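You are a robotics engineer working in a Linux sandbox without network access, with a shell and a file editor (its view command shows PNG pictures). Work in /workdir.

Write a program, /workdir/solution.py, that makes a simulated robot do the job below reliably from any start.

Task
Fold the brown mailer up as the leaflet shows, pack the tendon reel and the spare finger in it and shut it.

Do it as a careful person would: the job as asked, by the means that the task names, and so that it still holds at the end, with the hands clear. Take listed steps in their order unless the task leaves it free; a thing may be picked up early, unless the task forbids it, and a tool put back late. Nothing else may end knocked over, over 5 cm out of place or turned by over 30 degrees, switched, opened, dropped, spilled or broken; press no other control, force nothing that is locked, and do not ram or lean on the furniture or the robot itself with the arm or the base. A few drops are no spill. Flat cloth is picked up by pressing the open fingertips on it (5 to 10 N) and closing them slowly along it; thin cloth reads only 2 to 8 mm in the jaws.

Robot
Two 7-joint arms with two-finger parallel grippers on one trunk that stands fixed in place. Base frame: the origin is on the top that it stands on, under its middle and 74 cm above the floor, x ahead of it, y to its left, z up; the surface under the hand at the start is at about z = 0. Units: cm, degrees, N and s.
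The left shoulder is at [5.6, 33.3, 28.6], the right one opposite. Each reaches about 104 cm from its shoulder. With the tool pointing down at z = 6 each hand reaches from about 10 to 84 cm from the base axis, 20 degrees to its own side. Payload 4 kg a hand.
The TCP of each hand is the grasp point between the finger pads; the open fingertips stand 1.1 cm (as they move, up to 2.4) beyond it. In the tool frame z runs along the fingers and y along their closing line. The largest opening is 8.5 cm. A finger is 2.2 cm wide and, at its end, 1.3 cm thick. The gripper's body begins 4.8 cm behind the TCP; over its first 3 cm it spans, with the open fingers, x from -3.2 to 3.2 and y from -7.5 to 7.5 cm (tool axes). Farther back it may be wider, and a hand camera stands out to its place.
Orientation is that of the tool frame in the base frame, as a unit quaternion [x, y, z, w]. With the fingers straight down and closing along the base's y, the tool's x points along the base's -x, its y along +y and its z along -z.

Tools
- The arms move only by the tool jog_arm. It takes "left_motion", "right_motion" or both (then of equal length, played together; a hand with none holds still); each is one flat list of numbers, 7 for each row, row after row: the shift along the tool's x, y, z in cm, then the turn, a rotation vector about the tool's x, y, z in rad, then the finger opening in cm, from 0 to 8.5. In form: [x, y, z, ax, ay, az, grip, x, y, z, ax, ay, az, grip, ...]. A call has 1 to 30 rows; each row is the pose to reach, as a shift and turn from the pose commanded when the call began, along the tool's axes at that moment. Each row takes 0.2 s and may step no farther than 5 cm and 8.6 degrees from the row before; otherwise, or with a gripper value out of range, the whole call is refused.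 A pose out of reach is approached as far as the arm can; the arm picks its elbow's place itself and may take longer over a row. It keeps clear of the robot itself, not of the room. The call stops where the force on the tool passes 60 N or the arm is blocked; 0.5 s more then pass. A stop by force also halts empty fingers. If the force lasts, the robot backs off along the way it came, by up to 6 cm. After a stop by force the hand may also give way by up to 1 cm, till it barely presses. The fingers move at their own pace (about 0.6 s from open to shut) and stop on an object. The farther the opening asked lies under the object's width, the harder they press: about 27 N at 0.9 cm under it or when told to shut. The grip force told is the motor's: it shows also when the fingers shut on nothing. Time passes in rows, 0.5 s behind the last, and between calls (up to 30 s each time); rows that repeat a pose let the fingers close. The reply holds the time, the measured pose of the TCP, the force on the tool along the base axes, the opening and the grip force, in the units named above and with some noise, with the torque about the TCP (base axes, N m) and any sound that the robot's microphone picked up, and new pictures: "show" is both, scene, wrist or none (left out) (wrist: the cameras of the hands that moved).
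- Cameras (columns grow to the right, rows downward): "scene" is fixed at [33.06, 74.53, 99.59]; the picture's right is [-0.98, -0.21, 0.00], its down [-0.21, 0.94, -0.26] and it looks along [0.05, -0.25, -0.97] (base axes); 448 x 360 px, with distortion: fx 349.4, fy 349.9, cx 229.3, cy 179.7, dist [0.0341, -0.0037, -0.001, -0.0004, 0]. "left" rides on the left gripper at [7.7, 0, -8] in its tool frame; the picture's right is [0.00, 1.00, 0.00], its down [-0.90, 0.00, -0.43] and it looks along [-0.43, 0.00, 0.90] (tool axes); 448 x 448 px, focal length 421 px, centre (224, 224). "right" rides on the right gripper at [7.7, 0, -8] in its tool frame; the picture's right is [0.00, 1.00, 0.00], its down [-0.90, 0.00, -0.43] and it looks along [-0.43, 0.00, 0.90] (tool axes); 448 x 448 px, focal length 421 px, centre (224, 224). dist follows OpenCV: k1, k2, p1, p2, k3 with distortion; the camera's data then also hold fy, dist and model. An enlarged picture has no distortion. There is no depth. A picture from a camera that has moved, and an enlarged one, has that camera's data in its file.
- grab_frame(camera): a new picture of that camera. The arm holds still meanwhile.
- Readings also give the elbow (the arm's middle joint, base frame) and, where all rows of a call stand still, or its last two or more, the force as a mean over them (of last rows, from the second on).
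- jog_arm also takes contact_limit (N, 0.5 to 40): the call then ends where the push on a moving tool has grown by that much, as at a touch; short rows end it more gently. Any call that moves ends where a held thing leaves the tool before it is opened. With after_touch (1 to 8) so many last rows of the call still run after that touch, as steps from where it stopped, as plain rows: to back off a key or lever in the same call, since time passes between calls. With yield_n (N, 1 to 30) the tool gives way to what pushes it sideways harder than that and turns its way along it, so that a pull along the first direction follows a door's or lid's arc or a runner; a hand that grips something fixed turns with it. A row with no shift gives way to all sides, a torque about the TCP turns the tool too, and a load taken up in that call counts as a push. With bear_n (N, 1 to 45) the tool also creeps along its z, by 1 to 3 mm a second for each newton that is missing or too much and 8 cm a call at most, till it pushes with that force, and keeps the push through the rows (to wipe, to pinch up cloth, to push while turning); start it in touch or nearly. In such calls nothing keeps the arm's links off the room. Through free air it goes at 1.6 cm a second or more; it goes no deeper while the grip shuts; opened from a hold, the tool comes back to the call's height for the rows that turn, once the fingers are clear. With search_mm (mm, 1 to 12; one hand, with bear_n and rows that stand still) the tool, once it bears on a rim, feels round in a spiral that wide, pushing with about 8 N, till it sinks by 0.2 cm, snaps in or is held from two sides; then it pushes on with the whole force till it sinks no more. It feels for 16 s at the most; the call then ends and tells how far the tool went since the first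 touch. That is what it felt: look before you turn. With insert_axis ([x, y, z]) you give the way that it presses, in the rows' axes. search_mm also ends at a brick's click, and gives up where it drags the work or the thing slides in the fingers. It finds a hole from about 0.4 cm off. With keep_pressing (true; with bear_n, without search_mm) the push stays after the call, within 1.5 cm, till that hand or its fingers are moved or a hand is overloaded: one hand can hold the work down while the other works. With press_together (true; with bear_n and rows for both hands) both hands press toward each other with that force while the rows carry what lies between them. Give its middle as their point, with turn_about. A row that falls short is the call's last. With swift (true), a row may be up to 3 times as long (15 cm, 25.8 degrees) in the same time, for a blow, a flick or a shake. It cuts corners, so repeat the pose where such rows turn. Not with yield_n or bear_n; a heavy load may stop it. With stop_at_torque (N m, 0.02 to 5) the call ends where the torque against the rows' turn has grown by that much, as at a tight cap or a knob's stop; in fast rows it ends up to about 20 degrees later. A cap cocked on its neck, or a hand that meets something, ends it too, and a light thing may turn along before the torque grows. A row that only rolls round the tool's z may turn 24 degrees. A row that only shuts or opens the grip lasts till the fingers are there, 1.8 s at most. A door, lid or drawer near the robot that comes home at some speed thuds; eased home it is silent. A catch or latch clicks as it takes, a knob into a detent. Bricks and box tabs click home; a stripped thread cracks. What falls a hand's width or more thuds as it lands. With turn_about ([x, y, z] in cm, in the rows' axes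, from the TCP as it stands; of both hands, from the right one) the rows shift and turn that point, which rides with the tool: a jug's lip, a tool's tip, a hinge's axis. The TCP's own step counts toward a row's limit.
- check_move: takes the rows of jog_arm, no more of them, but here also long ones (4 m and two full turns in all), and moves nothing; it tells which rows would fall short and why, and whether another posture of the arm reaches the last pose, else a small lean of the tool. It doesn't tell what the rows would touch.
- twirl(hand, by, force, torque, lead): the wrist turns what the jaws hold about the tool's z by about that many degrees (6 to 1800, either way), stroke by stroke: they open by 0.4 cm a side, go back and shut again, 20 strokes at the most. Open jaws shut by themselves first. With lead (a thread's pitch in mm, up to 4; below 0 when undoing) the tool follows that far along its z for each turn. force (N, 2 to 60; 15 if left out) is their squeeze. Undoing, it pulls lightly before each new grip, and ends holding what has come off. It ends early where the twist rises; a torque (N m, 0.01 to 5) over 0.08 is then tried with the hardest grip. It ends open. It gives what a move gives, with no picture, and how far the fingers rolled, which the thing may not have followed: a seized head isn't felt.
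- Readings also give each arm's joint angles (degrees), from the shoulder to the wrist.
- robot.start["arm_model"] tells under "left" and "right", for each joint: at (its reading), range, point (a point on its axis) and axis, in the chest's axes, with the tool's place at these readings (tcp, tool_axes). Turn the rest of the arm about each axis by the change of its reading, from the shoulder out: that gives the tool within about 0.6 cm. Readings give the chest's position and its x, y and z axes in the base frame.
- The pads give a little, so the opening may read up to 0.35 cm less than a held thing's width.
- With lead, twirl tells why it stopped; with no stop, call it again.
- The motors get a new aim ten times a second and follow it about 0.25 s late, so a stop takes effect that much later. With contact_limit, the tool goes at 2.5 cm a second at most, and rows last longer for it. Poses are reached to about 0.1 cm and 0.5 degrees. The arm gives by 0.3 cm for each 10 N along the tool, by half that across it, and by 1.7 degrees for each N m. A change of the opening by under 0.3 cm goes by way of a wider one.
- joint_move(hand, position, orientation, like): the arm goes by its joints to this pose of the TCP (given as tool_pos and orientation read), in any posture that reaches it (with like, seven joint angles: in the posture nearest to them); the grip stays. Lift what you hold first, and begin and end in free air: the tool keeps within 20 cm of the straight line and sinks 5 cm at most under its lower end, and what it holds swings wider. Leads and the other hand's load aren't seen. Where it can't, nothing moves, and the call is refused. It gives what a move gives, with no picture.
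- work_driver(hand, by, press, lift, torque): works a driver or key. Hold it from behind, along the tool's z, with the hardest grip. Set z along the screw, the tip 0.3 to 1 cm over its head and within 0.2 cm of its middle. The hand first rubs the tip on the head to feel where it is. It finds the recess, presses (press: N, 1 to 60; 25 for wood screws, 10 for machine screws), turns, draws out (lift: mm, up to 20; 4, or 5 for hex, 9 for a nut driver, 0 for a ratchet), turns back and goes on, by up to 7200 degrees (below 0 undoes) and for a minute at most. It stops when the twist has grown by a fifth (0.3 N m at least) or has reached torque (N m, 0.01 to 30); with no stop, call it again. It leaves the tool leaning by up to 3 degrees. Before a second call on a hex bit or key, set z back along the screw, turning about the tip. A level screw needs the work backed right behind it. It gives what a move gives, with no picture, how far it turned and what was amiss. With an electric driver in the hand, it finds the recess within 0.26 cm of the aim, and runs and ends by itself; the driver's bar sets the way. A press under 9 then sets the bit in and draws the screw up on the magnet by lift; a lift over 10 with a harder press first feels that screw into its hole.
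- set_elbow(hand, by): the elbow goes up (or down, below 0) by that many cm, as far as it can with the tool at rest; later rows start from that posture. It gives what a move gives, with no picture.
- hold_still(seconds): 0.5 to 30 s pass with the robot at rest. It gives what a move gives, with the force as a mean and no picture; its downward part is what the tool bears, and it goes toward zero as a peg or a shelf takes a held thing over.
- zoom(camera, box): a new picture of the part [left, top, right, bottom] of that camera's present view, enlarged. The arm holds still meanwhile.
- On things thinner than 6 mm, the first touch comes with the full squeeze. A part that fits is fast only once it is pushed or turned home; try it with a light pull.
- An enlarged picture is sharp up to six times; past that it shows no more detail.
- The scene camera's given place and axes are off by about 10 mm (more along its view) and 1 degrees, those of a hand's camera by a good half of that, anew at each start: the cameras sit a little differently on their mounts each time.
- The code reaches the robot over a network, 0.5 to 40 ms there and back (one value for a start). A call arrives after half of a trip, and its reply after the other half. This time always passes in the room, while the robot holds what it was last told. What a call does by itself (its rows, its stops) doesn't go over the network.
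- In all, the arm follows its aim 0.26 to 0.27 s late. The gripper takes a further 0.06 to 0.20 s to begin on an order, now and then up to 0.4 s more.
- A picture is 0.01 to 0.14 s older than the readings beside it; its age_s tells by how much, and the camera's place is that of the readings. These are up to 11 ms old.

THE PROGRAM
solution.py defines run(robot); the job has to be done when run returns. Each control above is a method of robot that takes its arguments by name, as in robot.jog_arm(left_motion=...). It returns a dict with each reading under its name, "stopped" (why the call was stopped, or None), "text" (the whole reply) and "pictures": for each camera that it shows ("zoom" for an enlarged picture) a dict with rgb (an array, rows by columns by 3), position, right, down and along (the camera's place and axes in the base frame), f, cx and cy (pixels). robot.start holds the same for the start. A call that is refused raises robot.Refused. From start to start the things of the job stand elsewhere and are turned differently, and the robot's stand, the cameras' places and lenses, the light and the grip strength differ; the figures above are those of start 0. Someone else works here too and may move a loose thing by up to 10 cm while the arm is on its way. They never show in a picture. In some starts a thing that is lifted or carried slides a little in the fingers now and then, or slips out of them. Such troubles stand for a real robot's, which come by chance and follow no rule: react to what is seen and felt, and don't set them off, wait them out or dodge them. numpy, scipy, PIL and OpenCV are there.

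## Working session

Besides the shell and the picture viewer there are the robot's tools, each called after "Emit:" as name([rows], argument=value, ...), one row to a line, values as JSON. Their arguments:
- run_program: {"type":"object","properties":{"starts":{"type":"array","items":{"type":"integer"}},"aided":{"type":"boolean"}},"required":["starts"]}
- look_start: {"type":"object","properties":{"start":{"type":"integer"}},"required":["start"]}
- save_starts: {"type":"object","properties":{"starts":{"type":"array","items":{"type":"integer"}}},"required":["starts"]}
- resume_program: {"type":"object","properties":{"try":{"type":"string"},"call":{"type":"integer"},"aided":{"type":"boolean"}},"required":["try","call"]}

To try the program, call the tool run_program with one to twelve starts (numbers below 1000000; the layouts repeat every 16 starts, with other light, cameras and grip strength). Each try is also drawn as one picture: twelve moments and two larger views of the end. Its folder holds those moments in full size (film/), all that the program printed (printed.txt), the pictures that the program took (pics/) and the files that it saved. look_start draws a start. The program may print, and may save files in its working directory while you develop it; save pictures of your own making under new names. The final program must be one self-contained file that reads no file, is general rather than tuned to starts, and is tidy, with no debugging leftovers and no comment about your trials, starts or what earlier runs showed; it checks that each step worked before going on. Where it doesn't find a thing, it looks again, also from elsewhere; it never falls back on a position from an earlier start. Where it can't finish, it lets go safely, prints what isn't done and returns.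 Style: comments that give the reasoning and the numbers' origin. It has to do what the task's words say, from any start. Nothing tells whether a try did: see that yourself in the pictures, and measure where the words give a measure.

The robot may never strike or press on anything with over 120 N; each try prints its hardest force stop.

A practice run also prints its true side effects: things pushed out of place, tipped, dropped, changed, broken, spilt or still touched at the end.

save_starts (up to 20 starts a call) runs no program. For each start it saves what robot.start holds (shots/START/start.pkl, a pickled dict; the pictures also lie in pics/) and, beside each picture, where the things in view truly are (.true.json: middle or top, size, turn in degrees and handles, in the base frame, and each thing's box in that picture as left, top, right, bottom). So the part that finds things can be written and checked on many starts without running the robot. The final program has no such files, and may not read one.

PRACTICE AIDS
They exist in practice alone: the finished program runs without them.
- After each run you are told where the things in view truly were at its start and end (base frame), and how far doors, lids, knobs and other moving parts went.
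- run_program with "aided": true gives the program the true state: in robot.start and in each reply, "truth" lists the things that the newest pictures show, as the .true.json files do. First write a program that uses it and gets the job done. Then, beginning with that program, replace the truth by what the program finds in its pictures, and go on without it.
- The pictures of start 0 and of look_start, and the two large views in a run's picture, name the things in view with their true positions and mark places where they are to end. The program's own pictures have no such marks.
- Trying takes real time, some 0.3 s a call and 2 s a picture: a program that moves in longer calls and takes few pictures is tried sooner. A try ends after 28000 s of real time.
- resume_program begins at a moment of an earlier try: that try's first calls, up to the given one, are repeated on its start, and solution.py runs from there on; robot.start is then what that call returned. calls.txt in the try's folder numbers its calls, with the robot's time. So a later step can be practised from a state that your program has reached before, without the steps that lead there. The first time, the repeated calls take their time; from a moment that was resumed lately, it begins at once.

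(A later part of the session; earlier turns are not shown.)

```bash
cd /workdir && cat src/f_looking.py src/d_arms.py
```

```text
# ---------------------------------------------------------------------------- getting about

class Flying:
    """Takes the hands through the air, past all that is known to be there."""

    def __init__(self, robot):
        self.room = Room()
        self.arms = Arms(robot, self.room)
        self.site = None                  # of the mailer
        self.seen = {}                    # its fold angles, as last seen
        self.held = None                  # (hand, hold) while it is being held
        self.random = np.random.default_rng(0)
        self.pondering_since = None       # processor time at which the search for the next flight began

    def card_dots(self):
        return raised_dots({}) if self.site is None else to_world(self.site, raised_dots(self.seen))

    def fly(self, hand, route):
        arms = self.arms
        # The route's poses are 1.5 cm apart: take longer strides except next to its ends.
        rows = [pose for k, pose in enumerate(route, 1 - len(route))
                if k % (2 if min(-k, k + len(route)) < 7 else 3) == 0]
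        arms.settle(hand)
        stopped = arms.move(hand, rows)
        there = arms.pose(hand)
        if stopped and stopped != 'out of reach':
            raise Trouble(f'the {hand} hand was stopped on its way: {stopped}')
        if norm(there.p - route[-1].p) > 1 or norm(rotvec(there.R.T @ route[-1].R)) > 0.06:
            raise Stuck(f'the {hand} hand did not get where it was sent')
        arms.raise_elbow(hand, 6.5)
        arms.settle(hand)
        if arms.is_wound_up(hand):
            raise Stuck(f'the {hand} shoulder is wound up')

    def unwind(self, hand):
        """The upper arm is upright when the tool points down 31 cm from the column and 34 cm high."""
        arms, row = self.arms, polar(hand, self.arms.pose(hand))
        for turn in (0, -15, 15, -35, 35):
            goal = picked(from_polar(hand, [[row[0] + turn, 31, 34, 0, 0, np.clip(row[5], -130, 130)]], arms.aim[hand].grip), 0)
            route = comfort(self.room, hand, stacked([goal]))[0] > 1 and self.route(hand, arms.pose(hand), goal, arms.balls(OTHER[hand]))
            if route:
                with contextlib.suppress(Stuck):
                    self.fly(hand, route)
                return arms.unwind(hand)

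    def route(self, hand, start, goal, other_balls):
        """A load is taken over the table if there is such a way: it is to land there should it slip out."""
        self.arms.refresh()
        self.pondering_since, load = self.pondering_since or time.process_time(), self.arms.loads.get(hand, ())
        routes = (air_route(self.room, hand, start, goal, other_balls, self.card_dots(), load, over_table, self.random, self.pondering_since + 25)
                  for over_table in ((True, False) if len(load) else [False]))
        return next(filter(None, routes), None)

    def try_flights(self, flights):
        """Do these (hand, goal) flights one after the other, provided that there is a way for all."""
        arms, routes = self.arms, []
        for hand, _ in flights:
            if arms.is_wound_up(hand):
                self.unwind(hand)
        poses, balls = ({hand: get(hand) for hand in HANDS} for get in (arms.pose, arms.balls))
        for hand, goal in flights:
            routes.append(self.route(hand, poses[hand], goal, balls[OTHER[hand]]))
            if routes[-1] is None:
                return False
            poses[hand], balls[hand] = goal, arm_balls(hand, *goal)[0]
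        self.pondering_since = None
        try:
            for (hand, _), route in zip(flights, routes):
                self.fly(hand, route)
        except Stuck:
            return False
        return True

    def asides(self, hand, poses):
        """A few flights that put an idle hand where the other one can take these poses, and best fly straight to them."""
        arms, mover = self.arms, OTHER[hand]
        way = from_polar(mover, np.linspace(polar(mover, arms.pose(mover)), polar(mover, picked(poses, 0)), 6), OPEN)
        there = np.concatenate([arm_balls(mover, *poses)[0], arms.balls(mover)[None]])
        wide, near = (resting_poses(self.room, hand, arms.aim[hand], avoid) for avoid in (np.concatenate([there, arm_balls(mover, *way)[0]]), there))
        return [(hand, pose) for pose in wide[:16:15] + near[:16:15]]

    def part(self):
        """Take the hands back to their own sides, once they have got in each other's way."""
        self.pondering_since = None
        homes = {hand: from_polar(hand, [(-SIGN[hand] * 30, 34, 34, 0, 0, 0)], self.arms.aim[hand].grip) for hand in HANDS}
        flights = [(hand, pose) for hand in HANDS for pose in resting_poses(
            self.room, hand, picked(homes[hand], 0), arm_balls(OTHER[hand], *homes[OTHER[hand]])[0])[:1]]
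        return self.try_flights(flights) or self.try_flights(flights[::-1])

    def rise(self):
        """Take the free hands well above the card, unless the other one is busy."""
        for hand in HANDS:
            if not (self.held or self.arms.loads) and self.arms.pose(hand).p[2] < 24:
                any(self.try_flights([aside]) for aside in self.asides(hand, stacked([self.arms.pose(OTHER[hand])])))

    def travel(self, hand, goal, then=None):
        """Fly one hand; the other one steps aside if it is in the way.

        `then` are the poses that this hand is to work through, with the other one above the card's reach.
        """
        idle, poses = OTHER[hand], stacked([goal] if then is None else some(then, min(len(then), 12)))

        def got_there():
            clear = (balls_gap(self.arms.balls(idle), ARM_RADII, arm_balls(hand, *poses)[0], ARM_RADII).min() > 3
                     and (then is None or self.arms.pose(idle).p[2] > 25))
            return ((clear and self.try_flights([(hand, goal)]))
                    or any(self.try_flights([aside, (hand, goal)]) for aside in self.asides(idle, poses)))

        return got_there() or (then is not None and self.part() and got_there())

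    def meet(self, goals):
        """Fly both hands to their goals, in whichever order leaves room."""
        orders = [[(hand, goals[hand]) for hand in order] for order in (HANDS, HANDS[::-1])]
        return (any(self.try_flights(order) for order in orders)
                or any(self.try_flights([aside, first, second]) for first, second in orders
                       for aside in self.asides(second[0], stacked([first[1]]))[::2])
                or (self.part() and any(self.try_flights(order) for order in orders)))


# ---------------------------------------------------------------------------- looking

class Looking(Flying):
    """Finds things with the hands' cameras; the fixed one is too coarse for the card's edges."""

    def __init__(self, robot):
        super().__init__(robot)
        self.lenses = {hand: Lens() for hand in HANDS}
        self.lying = {}                   # the sites of the items that are still on the table

    def view(self, hand):
        picture = self.arms.call('grab_frame', camera=hand)['pictures'][hand]
        return View(picture, robot_balls(*map(self.arms.balls, HANDS)), self.lenses[hand])

    def look_round(self, inwards):
        """Six pictures from each hand, turned round high up and this far towards the robot's middle."""
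        arms, rows, views = self.arms, {}, []
        middle = np.mean([[SHOULDER[hand], arms.pose(hand).p] for hand in HANDS], (0, 1))
        for hand in HANDS:
            pose = arms.pose(hand)
            rows[hand] = polar(hand, pose._replace(p=pose.p + inwards * unit((middle - pose.p) * [1, 1, 0])))
            rows[hand][1:5] = np.clip(rows[hand][1], 28, 44), 44, 0, 0
            arms.shift(hand, Z * max(38 - pose.p[2], 0))
            if not self.try_flights([(hand, picked(from_polar(hand, [rows[hand]], OPEN), 0))]):
                rows[hand] = polar(hand, arms.pose(hand))
        for hand, row in rows.items():
            for roll in np.arange(-150, 151, 60) * (-1 if row[5] > 0 else 1):
                goal = np.r_[row[:5], roll]
                arms.move(hand, [Pose(*pose) for pose in zip(*from_polar(hand, polar_line(row, goal)[::-4][::-1], OPEN))])
                views.append(self.view(hand))
                row = goal
            self.lenses[hand].wood = self.lenses[hand].wood or table_colour(views[-6:])
        return views

    def survey(self):
        """Find the blank, the table, the leaflet and the items."""
        views = []
        for inwards in (10, 16, -12):
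            views += self.look_round(inwards)
            site, match = find(views, card_pattern({}))
            if match > 0.5:
                self.site = fit_card(views, site, {}, calibrate=True).site
                table = find_table(views, self.site)
                leaflet, match = find(views, LEAFLET, table, None, (table.yaw, 25))
                if match > 0.5:
                    break
        else:
            raise Trouble('the blank and its leaflet were not found')
        self.room = self.arms.room = Room(table, leaflet)
        for item in LOOKS:
            self.note(item, find_item(views, item, table)[0])
        # The flat blank is a known pattern: seen from several sides, it shows how each camera sits on its mount.
        close = []
        for hand in HANDS * 3:
            close += self.look_at_card(close, [hand])
        fit = fit_card(views + close, self.site, {}, calibrate=True)
        self.site = fit.site
        if fit.share < 0.75:
            self.find_card()
        for item in LOOKS:
            self.locate(item)

    def look_at(self, target, distance, hands=HANDS, unlike=(), worth=None):
        """A list with one picture of the target, from another side than the views `unlike`; or an empty one.

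        `worth` tells how many cm of travel a camera's place is worth.
        """
        worth = worth or (lambda camera: 300 * camera.sees(target + ring(5, 0)).mean())
        arms, poses, options = self.arms, looking_poses(target, distance), []
        busy = set(arms.loads) | set(self.held[:1] if self.held else ())
        for hand in set(hands) - busy:
            now, other = polar(hand, arms.pose(hand)), arms.balls(OTHER[hand])
            for k in np.nonzero(comfort(self.room, hand, poses) > 1)[0]:
                pose = picked(poses, k)
                balls = arm_balls(hand, *pose)[0]
                crowded, camera = balls_gap(balls, ARM_RADII, other, ARM_RADII) < 3, hand_camera(pose, robot_balls(balls, other))
                if not (crowded and busy):
                    novel = min([0.7 * distance] + [norm(camera.p - view.p) for view in unlike]) / distance
                    cost = norm((polar(hand, pose) - now) * POLAR_CM) + 60 * crowded
                    options.append((cost - 150 * novel - worth(camera), hand, k))
        for _, hand, k in sorted(options)[:12:2]:
            if self.try_flights([(hand, picked(poses, k))]) if busy else self.travel(hand, picked(poses, k)):
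                return [self.view(hand)]
        return []

    def look_at_card(self, unlike, hands=HANDS, names=(), wide=False):
        """A picture with many of the card's edges in it, above all those of the panels named."""
        sets = [points[shows] for points, _, shows in (card_edges(self.seen, part) for part in (PANELS, family(names)) if part)]
        sets[0] = sets[0][::3]
        middle = np.mean([(points.min(0) + points.max(0)) / 2 for points in sets], 0)

        def worth(camera):
            return sum(200 * in_sight(camera, self.site, self.seen, points).mean() for points in sets)

        for distance in (55, 46) if wide else (46, 38, 55) if 'back wall' not in self.seen else (40, 48, 33):
            views = self.look_at(to_world(self.site, middle), distance, hands, unlike, worth)
            if views:
                return views
        return []

    def find_card(self, step=None):
        """Measure the site and the folds anew, after a try at this step if one is given."""
        self.rise()
        names = step.goal if step else ()
        views = self.look_at_card([], names=names)
        for wide, sure in ((False, SURE), (True, SURE), (True, 0.9 * SURE)):
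            views += self.look_at_card(views, names=names, wide=wide)
            if not views:
                continue
            fit = read_card(views, self.site, self.seen, step)
            if fit.share < SURE:                                  # somebody may have moved it
                site = find(views, card_pattern(self.seen), self.room.table, self.site, (self.site[2], 40))[0]
                fit = max(fit, read_card(views, site, self.seen, step), key=lambda fit: fit.share)
            if fit.share >= sure and fit.doubt < 0.25:
                self.site, self.seen = fit.site, fit.folds
                return
        raise Trouble('the mailer was not found again')

    def card_has_moved(self, hands=HANDS):
        """A glance from where the hands stand.  It only raises the alarm: so close up, few edges show."""
        views = [self.view(hand) for hand in hands]
        here, elsewhere = (fit_card(views, self.site, self.seen, reach) for reach in (0, 1.5))
        return here.doubt < 9 and (here.share < max(0.6, elsewhere.share - 0.1) or site_distance(here.site, self.site) > 0.6)

    def note(self, item, site):
        """Where an item lies on the table now; None once it is taken."""
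        self.lying = {other: place for other, place in {**self.lying, item: site}.items() if place is not None}
        self.mind(self.lying)

    def mind(self, items):
        """Keep clear of just these items."""
        self.room.set_things([Thing(self.lying[item], item.size) for item in items])

    def look_at_spot(self, spot, distance, unlike=(), radius=5):
        """A picture of a spot where an item may lie, from where the card hides least of it."""
        points = to_local(self.site, spot) * [1, 1, 0] + ring(radius, 1.7)
        return self.look_at(spot, distance, unlike=unlike, worth=lambda camera: 300 * in_sight(camera, self.site, self.seen, points).mean())

    def locate(self, item, near=None, insist=True):
        """Find an item close up; failing that from further off, and at last all over the table."""
        table, near = self.room.table, self.lying[item] if near is None else near
        views, spots = [], level_grid((15, 0), 75, 25).reshape(-1, 3)
        spots = spots[table.depth(spots) > 3]
        spots = [near * [1, 1, 0]] * 2 + list(spots[np.argsort(norm(spots - near * [1, 1, 0]))])
        for spot in [None] + spots[:None if insist else 1]:
            if spot is not None:
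                views += self.look_at_spot(spot, 48, views[-1:], 8)
                near, match = find_item(views[-1:], item, table) if views else (near, 0)
                if match < 0.5:
                    continue
            close = self.look_at_spot(near * [1, 1, 0], 26) or self.look_at_spot(near * [1, 1, 0], 34)
            site, match = find_item(close, item, table, near) if close else (near, 0)
            if match > 0.7:
                return self.note(item, site)
        if insist:
            raise Trouble(f'the {item.name} was not found')

# ---------------------------------------------------------------------------- driving the arms

class Arms:
    """The robot's controls in terms of poses in the base frame."""

    def __init__(self, robot, room):
        self.robot, self.room, self.reading, self.clicks = robot, room, robot.start, 0
        self.read_at = time.process_time()
        self.aim = {hand: self.pose(hand) for hand in HANDS}     # what each hand was last told
        self.pressing = None                                      # (hand, force) while one holds the card down
        self.loads = {}                                           # of a hand that carries: balls (x, y, z, radius) in its frame

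    def pose(self, hand):
        return Pose(np.array(self.reading[f'{hand}_tool_pos'], float),
                    Rotation.from_quat(self.reading[f'{hand}_orientation']).as_matrix(),
                    float(np.clip(self.reading[f'{hand}_grip_width'], 0, OPEN)))

    def force(self, hand):
        return np.array(self.reading.get(f'{hand}_mean force', self.reading[f'{hand}_wrist_force']), float)

    def torque(self, hand):
        """About the TCP, in N cm."""
        return np.array(self.reading[f'{hand}_wrist_torque'], float) * 100

    def balls(self, hand):
        return arm_balls(hand, *self.pose(hand), np.array(self.reading[f'{hand}_elbow'], float))[0]

    def call(self, control, **arguments):
        try:
            reading = getattr(self.robot, control)(**arguments)
        except self.robot.Refused as refusal:
            raise Trouble(f'{control} was refused: {refusal}') from refusal
        self.clicks, self.read_at = self.clicks + ('click' in reading['text']), time.process_time()
        if 'left_tool_pos' in reading:
            self.reading = reading
        return reading

    def refresh(self):
        """The world goes on during a long search: take a new reading now and then."""
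        if time.process_time() > self.read_at + 12:
            self.call('hold_still', seconds=0.5)

    def settle(self, hand, turn=False):
        """Count from where the hand is.  After a stop the robot does so too, also for its turn."""
        pose, aim = self.pose(hand), self.aim[hand]
        self.aim[hand] = Pose(pose.p, pose.R if turn else aim.R, aim.grip)

    def move(self, hand, poses, stride=4.6, swing=8.2, **options):
        """Run through these poses, a row each or more if far apart.  Returns why it stopped."""
        if self.pressing and self.pressing[0] == hand:
            self.pressing = None
        while poses:
            origin, rows = self.aim[hand], []
            for pose in poses:
                last = rows[-1] if rows else origin
                turn = rotvec(last.R.T @ pose.R)
                count = int(max(norm(pose.p - last.p) / stride, np.degrees(norm(turn)) / swing)) + 1
                rows += [Pose(last.p + (pose.p - last.p) * share, last.R @ Rotation.from_rotvec(turn * share).as_matrix(), pose.grip)
                         for share in np.arange(1, count + 1) / count]
            batch = list(itertools.takewhile(lambda row: norm(rotvec(origin.R.T @ row.R)) < 2.6, rows[:30]))
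            if self.safe_rows(hand, batch) < len(batch):
                self.raise_elbow(hand, 3)
                batch = batch[:self.safe_rows(hand, batch)]
                if not batch:
                    raise Stuck(f'the {hand} elbow has no room')
            motion = [float(value) for row in batch
                      for value in (*(row.p - origin.p) @ origin.R, *rotvec(origin.R.T @ row.R), row.grip)]
            reading = self.call('jog_arm', **{f'{hand}_motion': motion}, **options)
            self.aim[hand], poses, stopped = batch[-1], rows[len(batch):], reading['stopped']
            if 'out of reach' in reading['text'] and norm(self.pose(hand).p - batch[-1].p) > 0.5:
                stopped = stopped or 'out of reach'
            if stopped:
                self.settle(hand, True)
                if 'held thing left' not in stopped or hand in self.loads:
                    return stopped
                # Also told when fingertips merely come off the card: go on from the nearest row.
                poses = rows[np.argmin([norm(row.p - self.aim[hand].p) for row in batch]):]
                if self.pressing:
                    self.settle(self.pressing[0], True)
                    self.keep_pressing(*self.pressing)
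            elif 'bear_n' in options:
                # The robot has crept on by itself, and its aim lies ahead by what the arm gives.
                way = origin.R @ options['insert_axis']
                give = options['bear_n'] * (0.015 + 0.015 * (way @ origin.R[:, 2]) ** 2)
                crept = way * ((self.pose(hand).p - batch[-1].p) @ way + give)
                self.aim[hand], *poses = [row._replace(p=row.p + crept) for row in [batch[-1]] + poses]
        return None

    def elbows(self, hand, rows):
        """Where the elbow will be at these rows: the robot turns its joints by the least that makes each step."""
        model, angles, elbows = self.robot.start['arm_model'][hand], np.array(self.reading[f'{hand}_joint angles'], float), []
        for row, share in itertools.product(rows, (0.5, 1)):
            R, shift, axes, points = np.eye(3), SHOULDER[hand] * Z, [], []
            for axis, point, change in zip(model['axis'], model['point'], angles - model['at']):
                axes.append(R @ axis)
                points.append(R @ point + shift)
                turn = rot(axes[-1], change)
                R, shift = turn @ R, turn @ (shift - points[-1]) + points[-1]
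            p, tool = R @ model['tcp'] + shift, R @ np.transpose(model['tool_axes'])
            jacobian = np.hstack([np.cross(axes, p - points), axes]).T
            step = np.linalg.pinv(jacobian) @ np.r_[row.p - p, rotvec(row.R @ tool.T)] * share
            elbows.append(points[3] + step[:3] @ np.cross(axes[:3], points[3] - points[:3]))
            angles += np.degrees(step)
        return np.array(elbows[1::2])

    def safe_rows(self, hand, rows):
        """That way the elbow drifts to the side, while the plans count on its being up.

        How many of the rows keep it clear of the room, and within a hand's length of up?
        """
        poses, elbows = stacked(rows), self.elbows(hand, rows)
        planned, real = (self.room.arm_gap(arm_balls(hand, *poses, these)[0], len(BALLS)) for these in (None, elbows))
        now = self.room.arm_gap(self.balls(hand), len(BALLS))
        near = norm(elbows - posture(hand, poses.p, poses.R)[0]) < max(self.drift(hand) + 4, 14)
        near[:3] = True
        return np.logical_and.accumulate(near & (real > np.clip(np.minimum(planned - 2, now - 0.3), min(now - 0.3, 0.1), 2.5))).sum()

    def drift(self, hand):
        return norm(posture(hand, *self.pose(hand)[:2])[0] - self.reading[f'{hand}_elbow'])

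    def is_wound_up(self, hand):
        """Joints 1 and 3 can get half a turn round together.  The arm looks the same, but they are next to their ends."""
        return abs(self.reading[f'{hand}_joint angles'][2]) > 100

    def unwind(self, hand):
        """With the upper arm upright the two joints are in line, and turn back without moving anything else."""
        angles = list(self.reading[f'{hand}_joint angles'])
        if abs(angles[1]) < 12:
            self.call('joint_move', hand=hand, position=self.reading[f'{hand}_tool_pos'],
                      orientation=self.reading[f'{hand}_orientation'], like=[float(wrap(angles[0] - angles[2])), 0, 0, *angles[3:]])
            self.settle(hand, True)

    def raise_elbow(self, hand, tolerance):
        """One call takes back about half of the drift."""
        for _ in range(3):
            if self.drift(hand) > tolerance:
                self.call('set_elbow', hand=hand, by=10)

    def shift(self, hand, by, **options):
        return self.move(hand, [self.aim[hand]._replace(p=self.aim[hand].p + by)], **options)

    def grip(self, hand, opening):
        self.move(hand, [self.aim[hand]._replace(grip=opening)] * 5)

    def touch(self, hand, by, force, stride=0.2):
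        """Go slowly until something is felt."""
        return self.shift(hand, by, stride=stride, contact_limit=force) is not None

    def bear(self, hand, poses, force, way=-Z, **options):
        """Run through poses while the robot keeps up a push."""
        return self.move(hand, poses, bear_n=force, insert_axis=(way @ self.aim[hand].R).tolist(), **options)

    def keep_pressing(self, hand, force, pose=None):
        self.bear(hand, [pose or self.aim[hand]] * (4 if pose else 8), force, keep_pressing=True)
        self.pressing = hand, force
```

```bash
cd /workdir && cat dev/log.py; cat dev/st.py; cat dev/ed.py; cat build
```

```text
# ======================= development logging (works aided and unaided) =======================
import pickle,os,time,sys,traceback,base64
np.set_printoptions(precision=2,suppress=True,linewidth=200)
TRUTH={}; NCALL=[-1]; REC=[]; T0=time.time(); JOB=[None]; TAG=['survey']; LOGF=open('log.txt','w')
CHEAT=globals().get('CHEAT',False); STATE=globals().get('STATE'); SAVE=globals().get('SAVE',True)
def log(*a): print(f'{JOB[0].arms.reading["t"]:4.0f}s c{NCALL[0]}',*a,file=LOGF,flush=True)
def note_truth(r):
    for t in r.get('truth') or []:
        if t['name']!='lid': TRUTH[t['name'].replace('brown mailer ','')]=t
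def wrapm(cls,name):
    def deco(f):
        old=getattr(cls,name); setattr(cls,name,lambda self,*a,**k:f(old,self,*a,**k))
    return deco
@wrapm(Arms,'call')
def _(old,self,control,**k):
    NCALL[0]+=1; b4=self.reading; r=old(self,control,**k); note_truth(r)
    if 'left_tool_pos' in r:
        K=[f'{h}_{w}' for h in HANDS for w in('tool_pos','orientation','joint angles','elbow')]
        if 'left_joint angles' in r: pickle.dump((NCALL[0],control,k,{h:tuple(p) for h,p in self.aim.items()},{q:b4[q] for q in K},{q:r[q] for q in K},r['stopped']),open('moves.pkl','ab'))
        for h in HANDS:
            g=JOB[0].room.gap(np.array(r[f'{h}_elbow'],float)[None],JOB[0].room.furniture)[0]
            if g<8 and f'{h}_motion' in k: log(f'   elbow {h} {g:.1f} from furniture, {norm(posture(h,*self.pose(h)[:2])[0]-r[f"{h}_elbow"]):.1f} off')
    if len(r['text'])>9 and ('click' in r['text'] or 'thud' in r['text']): log('   heard',[l[:60] for l in r['text'].split('\n') if 'click' in l or 'thud' in l])
    if r.get('stopped') and 'as much as was asked' not in r['stopped']: log('   stop:',r['stopped'][:110])
    for ln in r['text'].split('\n'):
        if control=='jog_arm' and ('out of reach' in ln or 'sound' in ln.lower()): log('   ~',ln[:130])
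    return r
SHORT=lambda n:''.join(w[0] for w in n.split()) if n not in('lid','left lid wing','right lid wing') else {'lid':'lid','left lid wing':'lwing','right lid wing':'rwing'}[n]
def tfolds(): return {k:t['now'] for k,t in TRUTH.items() if k in PANELS and 'now' in t}
def tsite(n): t=TRUTH[n]; return np.array([*t['centre'][:2],t['yaw']],float)
def serr(site,n='brown mailer'):
    if n not in TRUTH: return np.zeros(3)
    t=tsite(n); return np.r_[to_local(t,site*[1,1,0])[:2],wrap(site[2]-t[2])].round(1)+0.
@wrapm(Looking,'view')
def _(old,self,hand):
    v=old(self,hand)
    if SAVE and TAG[0]!='survey':
        REC.append(dict(tag=TAG[0],call=NCALL[0],hand=hand,p=v.p,R=v.R,f=v.f,centre=v.centre,balls=v.balls,png=cv2.imencode('.png',v.rgb)[1],
                    error=v.lens.error.copy(),wood=v.lens.wood,site=self.site.copy(),seen=dict(self.seen),truth={k:(t.get('now'),t.get('centre'),t.get('yaw')) for k,t in TRUTH.items()}))
        pickle.dump(REC[-1],open('rec.pkl','ab')); REC.clear()
    return v
@wrapm(Looking,'survey')
def _(old,self):
    JOB[0]=self; note_truth(self.arms.robot.start); old(self)
    log('survey',self.site,serr(self.site),self.room.table,self.room.leaflet,[(s,serr(s,i.name)) for i,s in self.lying.items()],[l.error for l in self.lenses.values()]); TAG[0]='x'
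FITS=[]
_rc=read_card
def read_card(*a): FITS.append(_rc(*a)); return FITS[-1]
NF=[0]
@wrapm(Looking,'find_card')
def _(old,self,step=None):
    names=family(step.goal) if step else ()
    NF[0]+=1; was,TAG[0]=TAG[0],('find',NF[0],step and step.title); FITS.clear(); before=self.site; fail=None
    try: old(self,step)
    except Trouble as t: fail=t
    TAG[0]=was; T=tfolds(); e=serr(self.site)
    log(f'  find{NF[0]}','prior',serr(before),'err',e,' '.join(f'{f.share:.2f}/{f.doubt:.2f}' for f in FITS),' '.join(f'{SHORT(k)}={v:.0f}'+(f'({T[k]:.0f})' if k in T else '') for k,v in self.seen.items() if k in names or k=='back wall' or abs(v-T.get(k,v))>6 or (not T and names)),fail or '')
    if CHEAT:
        if fail or norm(e*[1,1,.2])>.45: log('  CHEAT site'); self.site=tsite('brown mailer')
        self.seen={k:T.get(k,v) or .1 for k,v in self.seen.items()}
    elif fail: raise fail
_fc=fit_card
def fit_card(*a,**k): LASTFIT[:]=LASTFIT[-1:]+[_fc(*a,**k)]; return LASTFIT[-1]
LASTFIT=[]
@wrapm(Looking,'card_has_moved')
def _(old,self,*a):
    NF[0]+=1; was,TAG[0]=TAG[0],('glance',NF[0],()); r=old(self,*a); TAG[0]=was; f,g=LASTFIT[-2:]
    log(f'  glance{NF[0]}','prior',serr(self.site),'fit',serr(f.site),f'{f.share:.2f}/{f.doubt:.2f} free {g.share:.2f}','ALARM' if r else '')
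    return norm(serr(self.site)*[1,1,.2])>.6 if CHEAT else r
_fi=find_item
def find_item(views,item,*a):
    r=_fi(views,item,*a)
    if TAG[0]!='survey': log('  item',item.name,r[0],f'{r[1]:.2f}',serr(r[0],item.name))
    return r
@wrapm(Holding,'slide')
def _(old,self,sl,c): log('  slide',sl.cost[c].round(),sl.start,sl.sites[c]); old(self,sl,c)
@wrapm(Holding,'take_hold')
def _(old,self,hand,hold,force):
    old(self,hand,hold,force); H=hold.pose; log('  hold',hand,hold.kind,(H.p+H.R[:,2]*2).round(1),f'lean {lean_of(H.R):.0f} g {self.arms.pose(hand).grip:.2f}')
@wrapm(Bending,'start_flap')
def _(old,self,*a):
    r=old(self,*a)
    if r is None: log('  flap slipped')
    return r
@wrapm(Bending,'bend')
def _(old,self,step,plan):
    R=plan.stroke[2].R; log('  bend',plan.worker,f'm {plan.margin:.1f}','axis',-R[:,2].round(1),'cam',R[:,0].round(1),'tip',(plan.stroke[2].p+R[:,2]*2.4).round(1)); old(self,step,plan)
@wrapm(Packing,'set_down')
def _(old,self,pose):
    h=self.carried[1]; t=self.arms.touch
    def tt(*a,**k):
        b=self.arms.force(h); r=t(*a,**k); log('  touch',r,'z',self.arms.pose(h).p[2].round(2),'of',(pose.p[2]-OVER_FLOOR).round(2),b,self.arms.force(h)); return r
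    self.arms.touch=tt
    try: old(self,pose)
    finally: del self.arms.touch
@wrapm(Packing,'set_aside')
def _(old,self,item,swept): log('  set aside',item.name); old(self,item,swept); log('  now at',self.lying[item],norm((swept-self.lying[item])[:,:2]).min().round(1))
@wrapm(Job,'attempt')
def _(old,self,steps):
    try: return old(self,steps)
    except Trouble as t: log('  TROUBLE',t); raise
@wrapm(Job,'worked')
def _(old,self,step,clicked):
    r=old(self,step,clicked)
    if step.kind=='pack' and step.subject.name in TRUTH: t=TRUTH[step.subject.name]; log('  in box',to_local(tsite('brown mailer'),t['centre']),wrap(t['yaw']-tsite('brown mailer')[2]))
    if not r: log('  NOT DONE')
    return r
@wrapm(Job,'do')
def _(old,self,steps,*a):
    if a: log('== square'); return old(self,steps,*a)
    k=17-len(steps); h=self.held and (self.held[0],[i for i,x in enumerate(HOLDS) if x is self.held[1]][0])
    pickle.dump(dict(k=k,call=NCALL[0],site=self.site,folds=self.folds,seen=self.seen,held=h,anchor=self.anchor and (tuple(self.anchor[0]),self.anchor[1]),aim={h:tuple(p) for h,p in self.arms.aim.items()},
        table=tuple(self.room.table),leaflet=self.room.leaflet,lying={i.name:s for i,s in self.lying.items()},lens={h:(l.error,l.wood) for h,l in self.lenses.items()},pressing=self.arms.pressing,truth=TRUTH,
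        reading={k:v for k,v in self.arms.reading.items() if k not in('pictures','truth','text','arm_model')}),open(f'state{k}.pkl','wb'))
    log(f'== {k} {steps[0].title} [{time.time()-T0:.0f}s]',self.site.round(1))
    if k>=globals().get('LAST',99): raise Trouble('dev stop')
    old(self,steps)
ARM_MODEL={'left': {'at': [-21.21, 26.53, 20.82, 86.28, -9.77, 68.96, -136.46], 'range': [[-175.0, 175.0], [-126.0, 126.0], [-175.0, 175.0], [2.0, 145.0], [-175.0, 175.0], [-117.0, 117.0], [-175.0, 175.0]], 'point': [[6.0, 33.0, -12.83], [5.81, 33.5, 0.0], [14.34, 37.49, 18.83], [23.5, 40.41, 37.55], [38.01, 53.33, 29.97], [45.19, 60.13, 26.17], [45.2, 60.13, 9.43]], 'axis': [[0.0, 0.0, -1.0], [-0.3618, 0.9323, 0.0], [0.4164, 0.1616, 0.8947], [-0.6346, 0.7563, 0.1588], [0.6767, 0.6431, -0.3586], [-0.6888, 0.725, 0.0004], [0.0001, 0.0006, -1.0]], 'slides': [False, False, False, False, False, False, False], 'tcp': [45.21, 60.14, -4.78], 'tool_axes': [[-1.0, 0.0002, -0.0001], [0.0002, 1.0, 0.0006], [0.0001, 0.0006, -1.0]]}, 'right': {'at': [49.74, 24.94, -0.73, 71.02, 0.36, 84.02, 129.58], 'range': [[-175.0, 175.0], [-126.0, 126.0], [-175.0, 175.0], [2.0, 145.0], [-175.0, 175.0], [-117.0, 117.0], [-175.0, 175.0]], 'point': [[6.0, -33.0, -12.83], [6.41, -33.35, 0.0], [12.63, -26.99, 19.08], [17.87, -19.82, 38.16], [30.58, -3.43, 36.0], [37.28, 4.71, 34.9], [37.28, 4.71, 18.16]], 'axis': [[0.0, 0.0, 1.0], [-0.7632, 0.6462, 0.0], [-0.2724, -0.3217, -0.9068], [-0.7705, 0.6374, 0.0054], [-0.6335, -0.7668, 0.1037], [-0.771, 0.6369, -0.001], [-0.0011, 0.0002, 1.0]], 'slides': [False, False, False, False, False, False, False], 'tcp': [37.3, 4.71, 3.95], 'tool_axes': [[-1.0, -0.0004, -0.0011], [-0.0004, 1.0, -0.0002], [0.0011, -0.0002, -1.0]]}}
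if STATE:
    D={}; _ls=leaflet_steps
    def leaflet_steps(): return _ls()[D['k']:]
    @wrapm(Arms,'__init__')
    def _(old,self,robot,room):
        D.update(pickle.loads(base64.b64decode(STATE[min(STATE,key=lambda t:abs(t-robot.start.get('t',0)))]))); print('t',robot.start.get('t'),list(STATE),file=LOGF)
        if 'left_tool_pos' not in robot.start: robot.start.update(D['reading'])
        robot.start.setdefault('arm_model',ARM_MODEL); old(self,robot,room)
    def _resume(j):
        JOB[0]=j; TAG[0]='x'; TRUTH.update(D['truth']); NCALL[0]=D['call']; j.room=j.arms.room=Room(Table(*D['table']),D['leaflet']); j.site,j.folds,j.seen=D['site'],D['folds'],D['seen']
        for i in LOOKS: j.note(i,D['lying'].get(i.name))
        j.packed=[i for i in LOOKS if i not in j.lying]
        j.held=D['held'] and (D['held'][0],HOLDS[D['held'][1]]); j.anchor=D['anchor'] and (Pose(*D['anchor'][0]),D['anchor'][1]); j.arms.pressing=D['pressing']
        j.arms.aim={h:Pose(*p) for h,p in D['aim'].items()}
        for h,l in j.lenses.items(): l.error,l.wood=D['lens'][h]
    Looking.survey=_resume
_run=run
_print=print
def print(*a,**k):
    if 'file' in k: return _print(*a,**k)
    log('PRINT',*a); t=' '.join(map(str,a))
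    if not t.startswith('Trying'): _print(t[:110])
def run(robot):
    import ctypes,glob,cProfile
    cv2.setNumThreads(1)
    for f in glob.glob(os.path.dirname(np.__file__)+'/../numpy.libs/*openblas*'): ctypes.CDLL(f).scipy_openblas_set_num_threads64_(1)
    P=cProfile.Profile() if globals().get('PROF') else None
    try:
        P.runcall(_run,robot) if P else _run(robot)
        P and P.dump_stats('run.prof')
    except Exception: traceback.print_exc(file=LOGF); LOGF.flush(); print('CRASH',traceback.format_exc()[-300:])
    log('end',f'[{time.time()-T0:.0f}s, cpu {time.process_time():.0f}]',' '.join(f'{SHORT(k)}={v:.0f}' for k,v in tfolds().items()))
# load a state file into a Job without a robot:  j,steps=load('runs/074_start43/state12.pkl')
import sys,glob,pickle,time
for f in sorted(glob.glob('/workdir/src/[a-g]_*.py')): exec(compile(open(f).read(),f,'exec'))
np.set_printoptions(precision=1,suppress=True,linewidth=200)
def load(path):
    D=pickle.load(open(path,'rb'))
    class R: start=D['reading']
    j=Job(R); j.room=j.arms.room=Room(Table(*D['table']),D['leaflet']); j.site,j.folds,j.seen=D['site'],D['folds'],D['seen']
    for i in LOOKS: j.note(i,D['lying'].get(i.name))
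    j.packed=[i for i in LOOKS if i not in j.lying]
    return j,leaflet_steps()[D['k']:]
def sub(f,a,b):
    f='/workdir/'+f; s=open(f).read(); assert s.count(a)==1,(f,s.count(a),a); open(f,'w').write(s.replace(a,b))
def cut(f,a,b,new):
    f='/workdir/'+f; s=open(f).read(); assert s.count(a)==1,(f,s.count(a),a); i=s.index(a); j=s.index(b,i) if b else len(s); open(f,'w').write(s[:i]+new+s[j:])
#!/bin/sh
# ./build [FLAG=value ...] [dev/xN.py] : src parts + development logging (+ experiment);  ./build final : the program alone
if [ "$1" = final ]; then cat src/[a-g]_*.py > solution.py
else { cat src/[a-g]_*.py; for a in "$@"; do case "$a" in dev/x*.py) ;; *.py) cat "$a";; *) echo "$a";; esac; done; cat dev/log.py; for a in "$@"; do case "$a" in dev/x*.py) cat "$a";; esac; done; } > solution.py; fi
python -m py_compile solution.py
```

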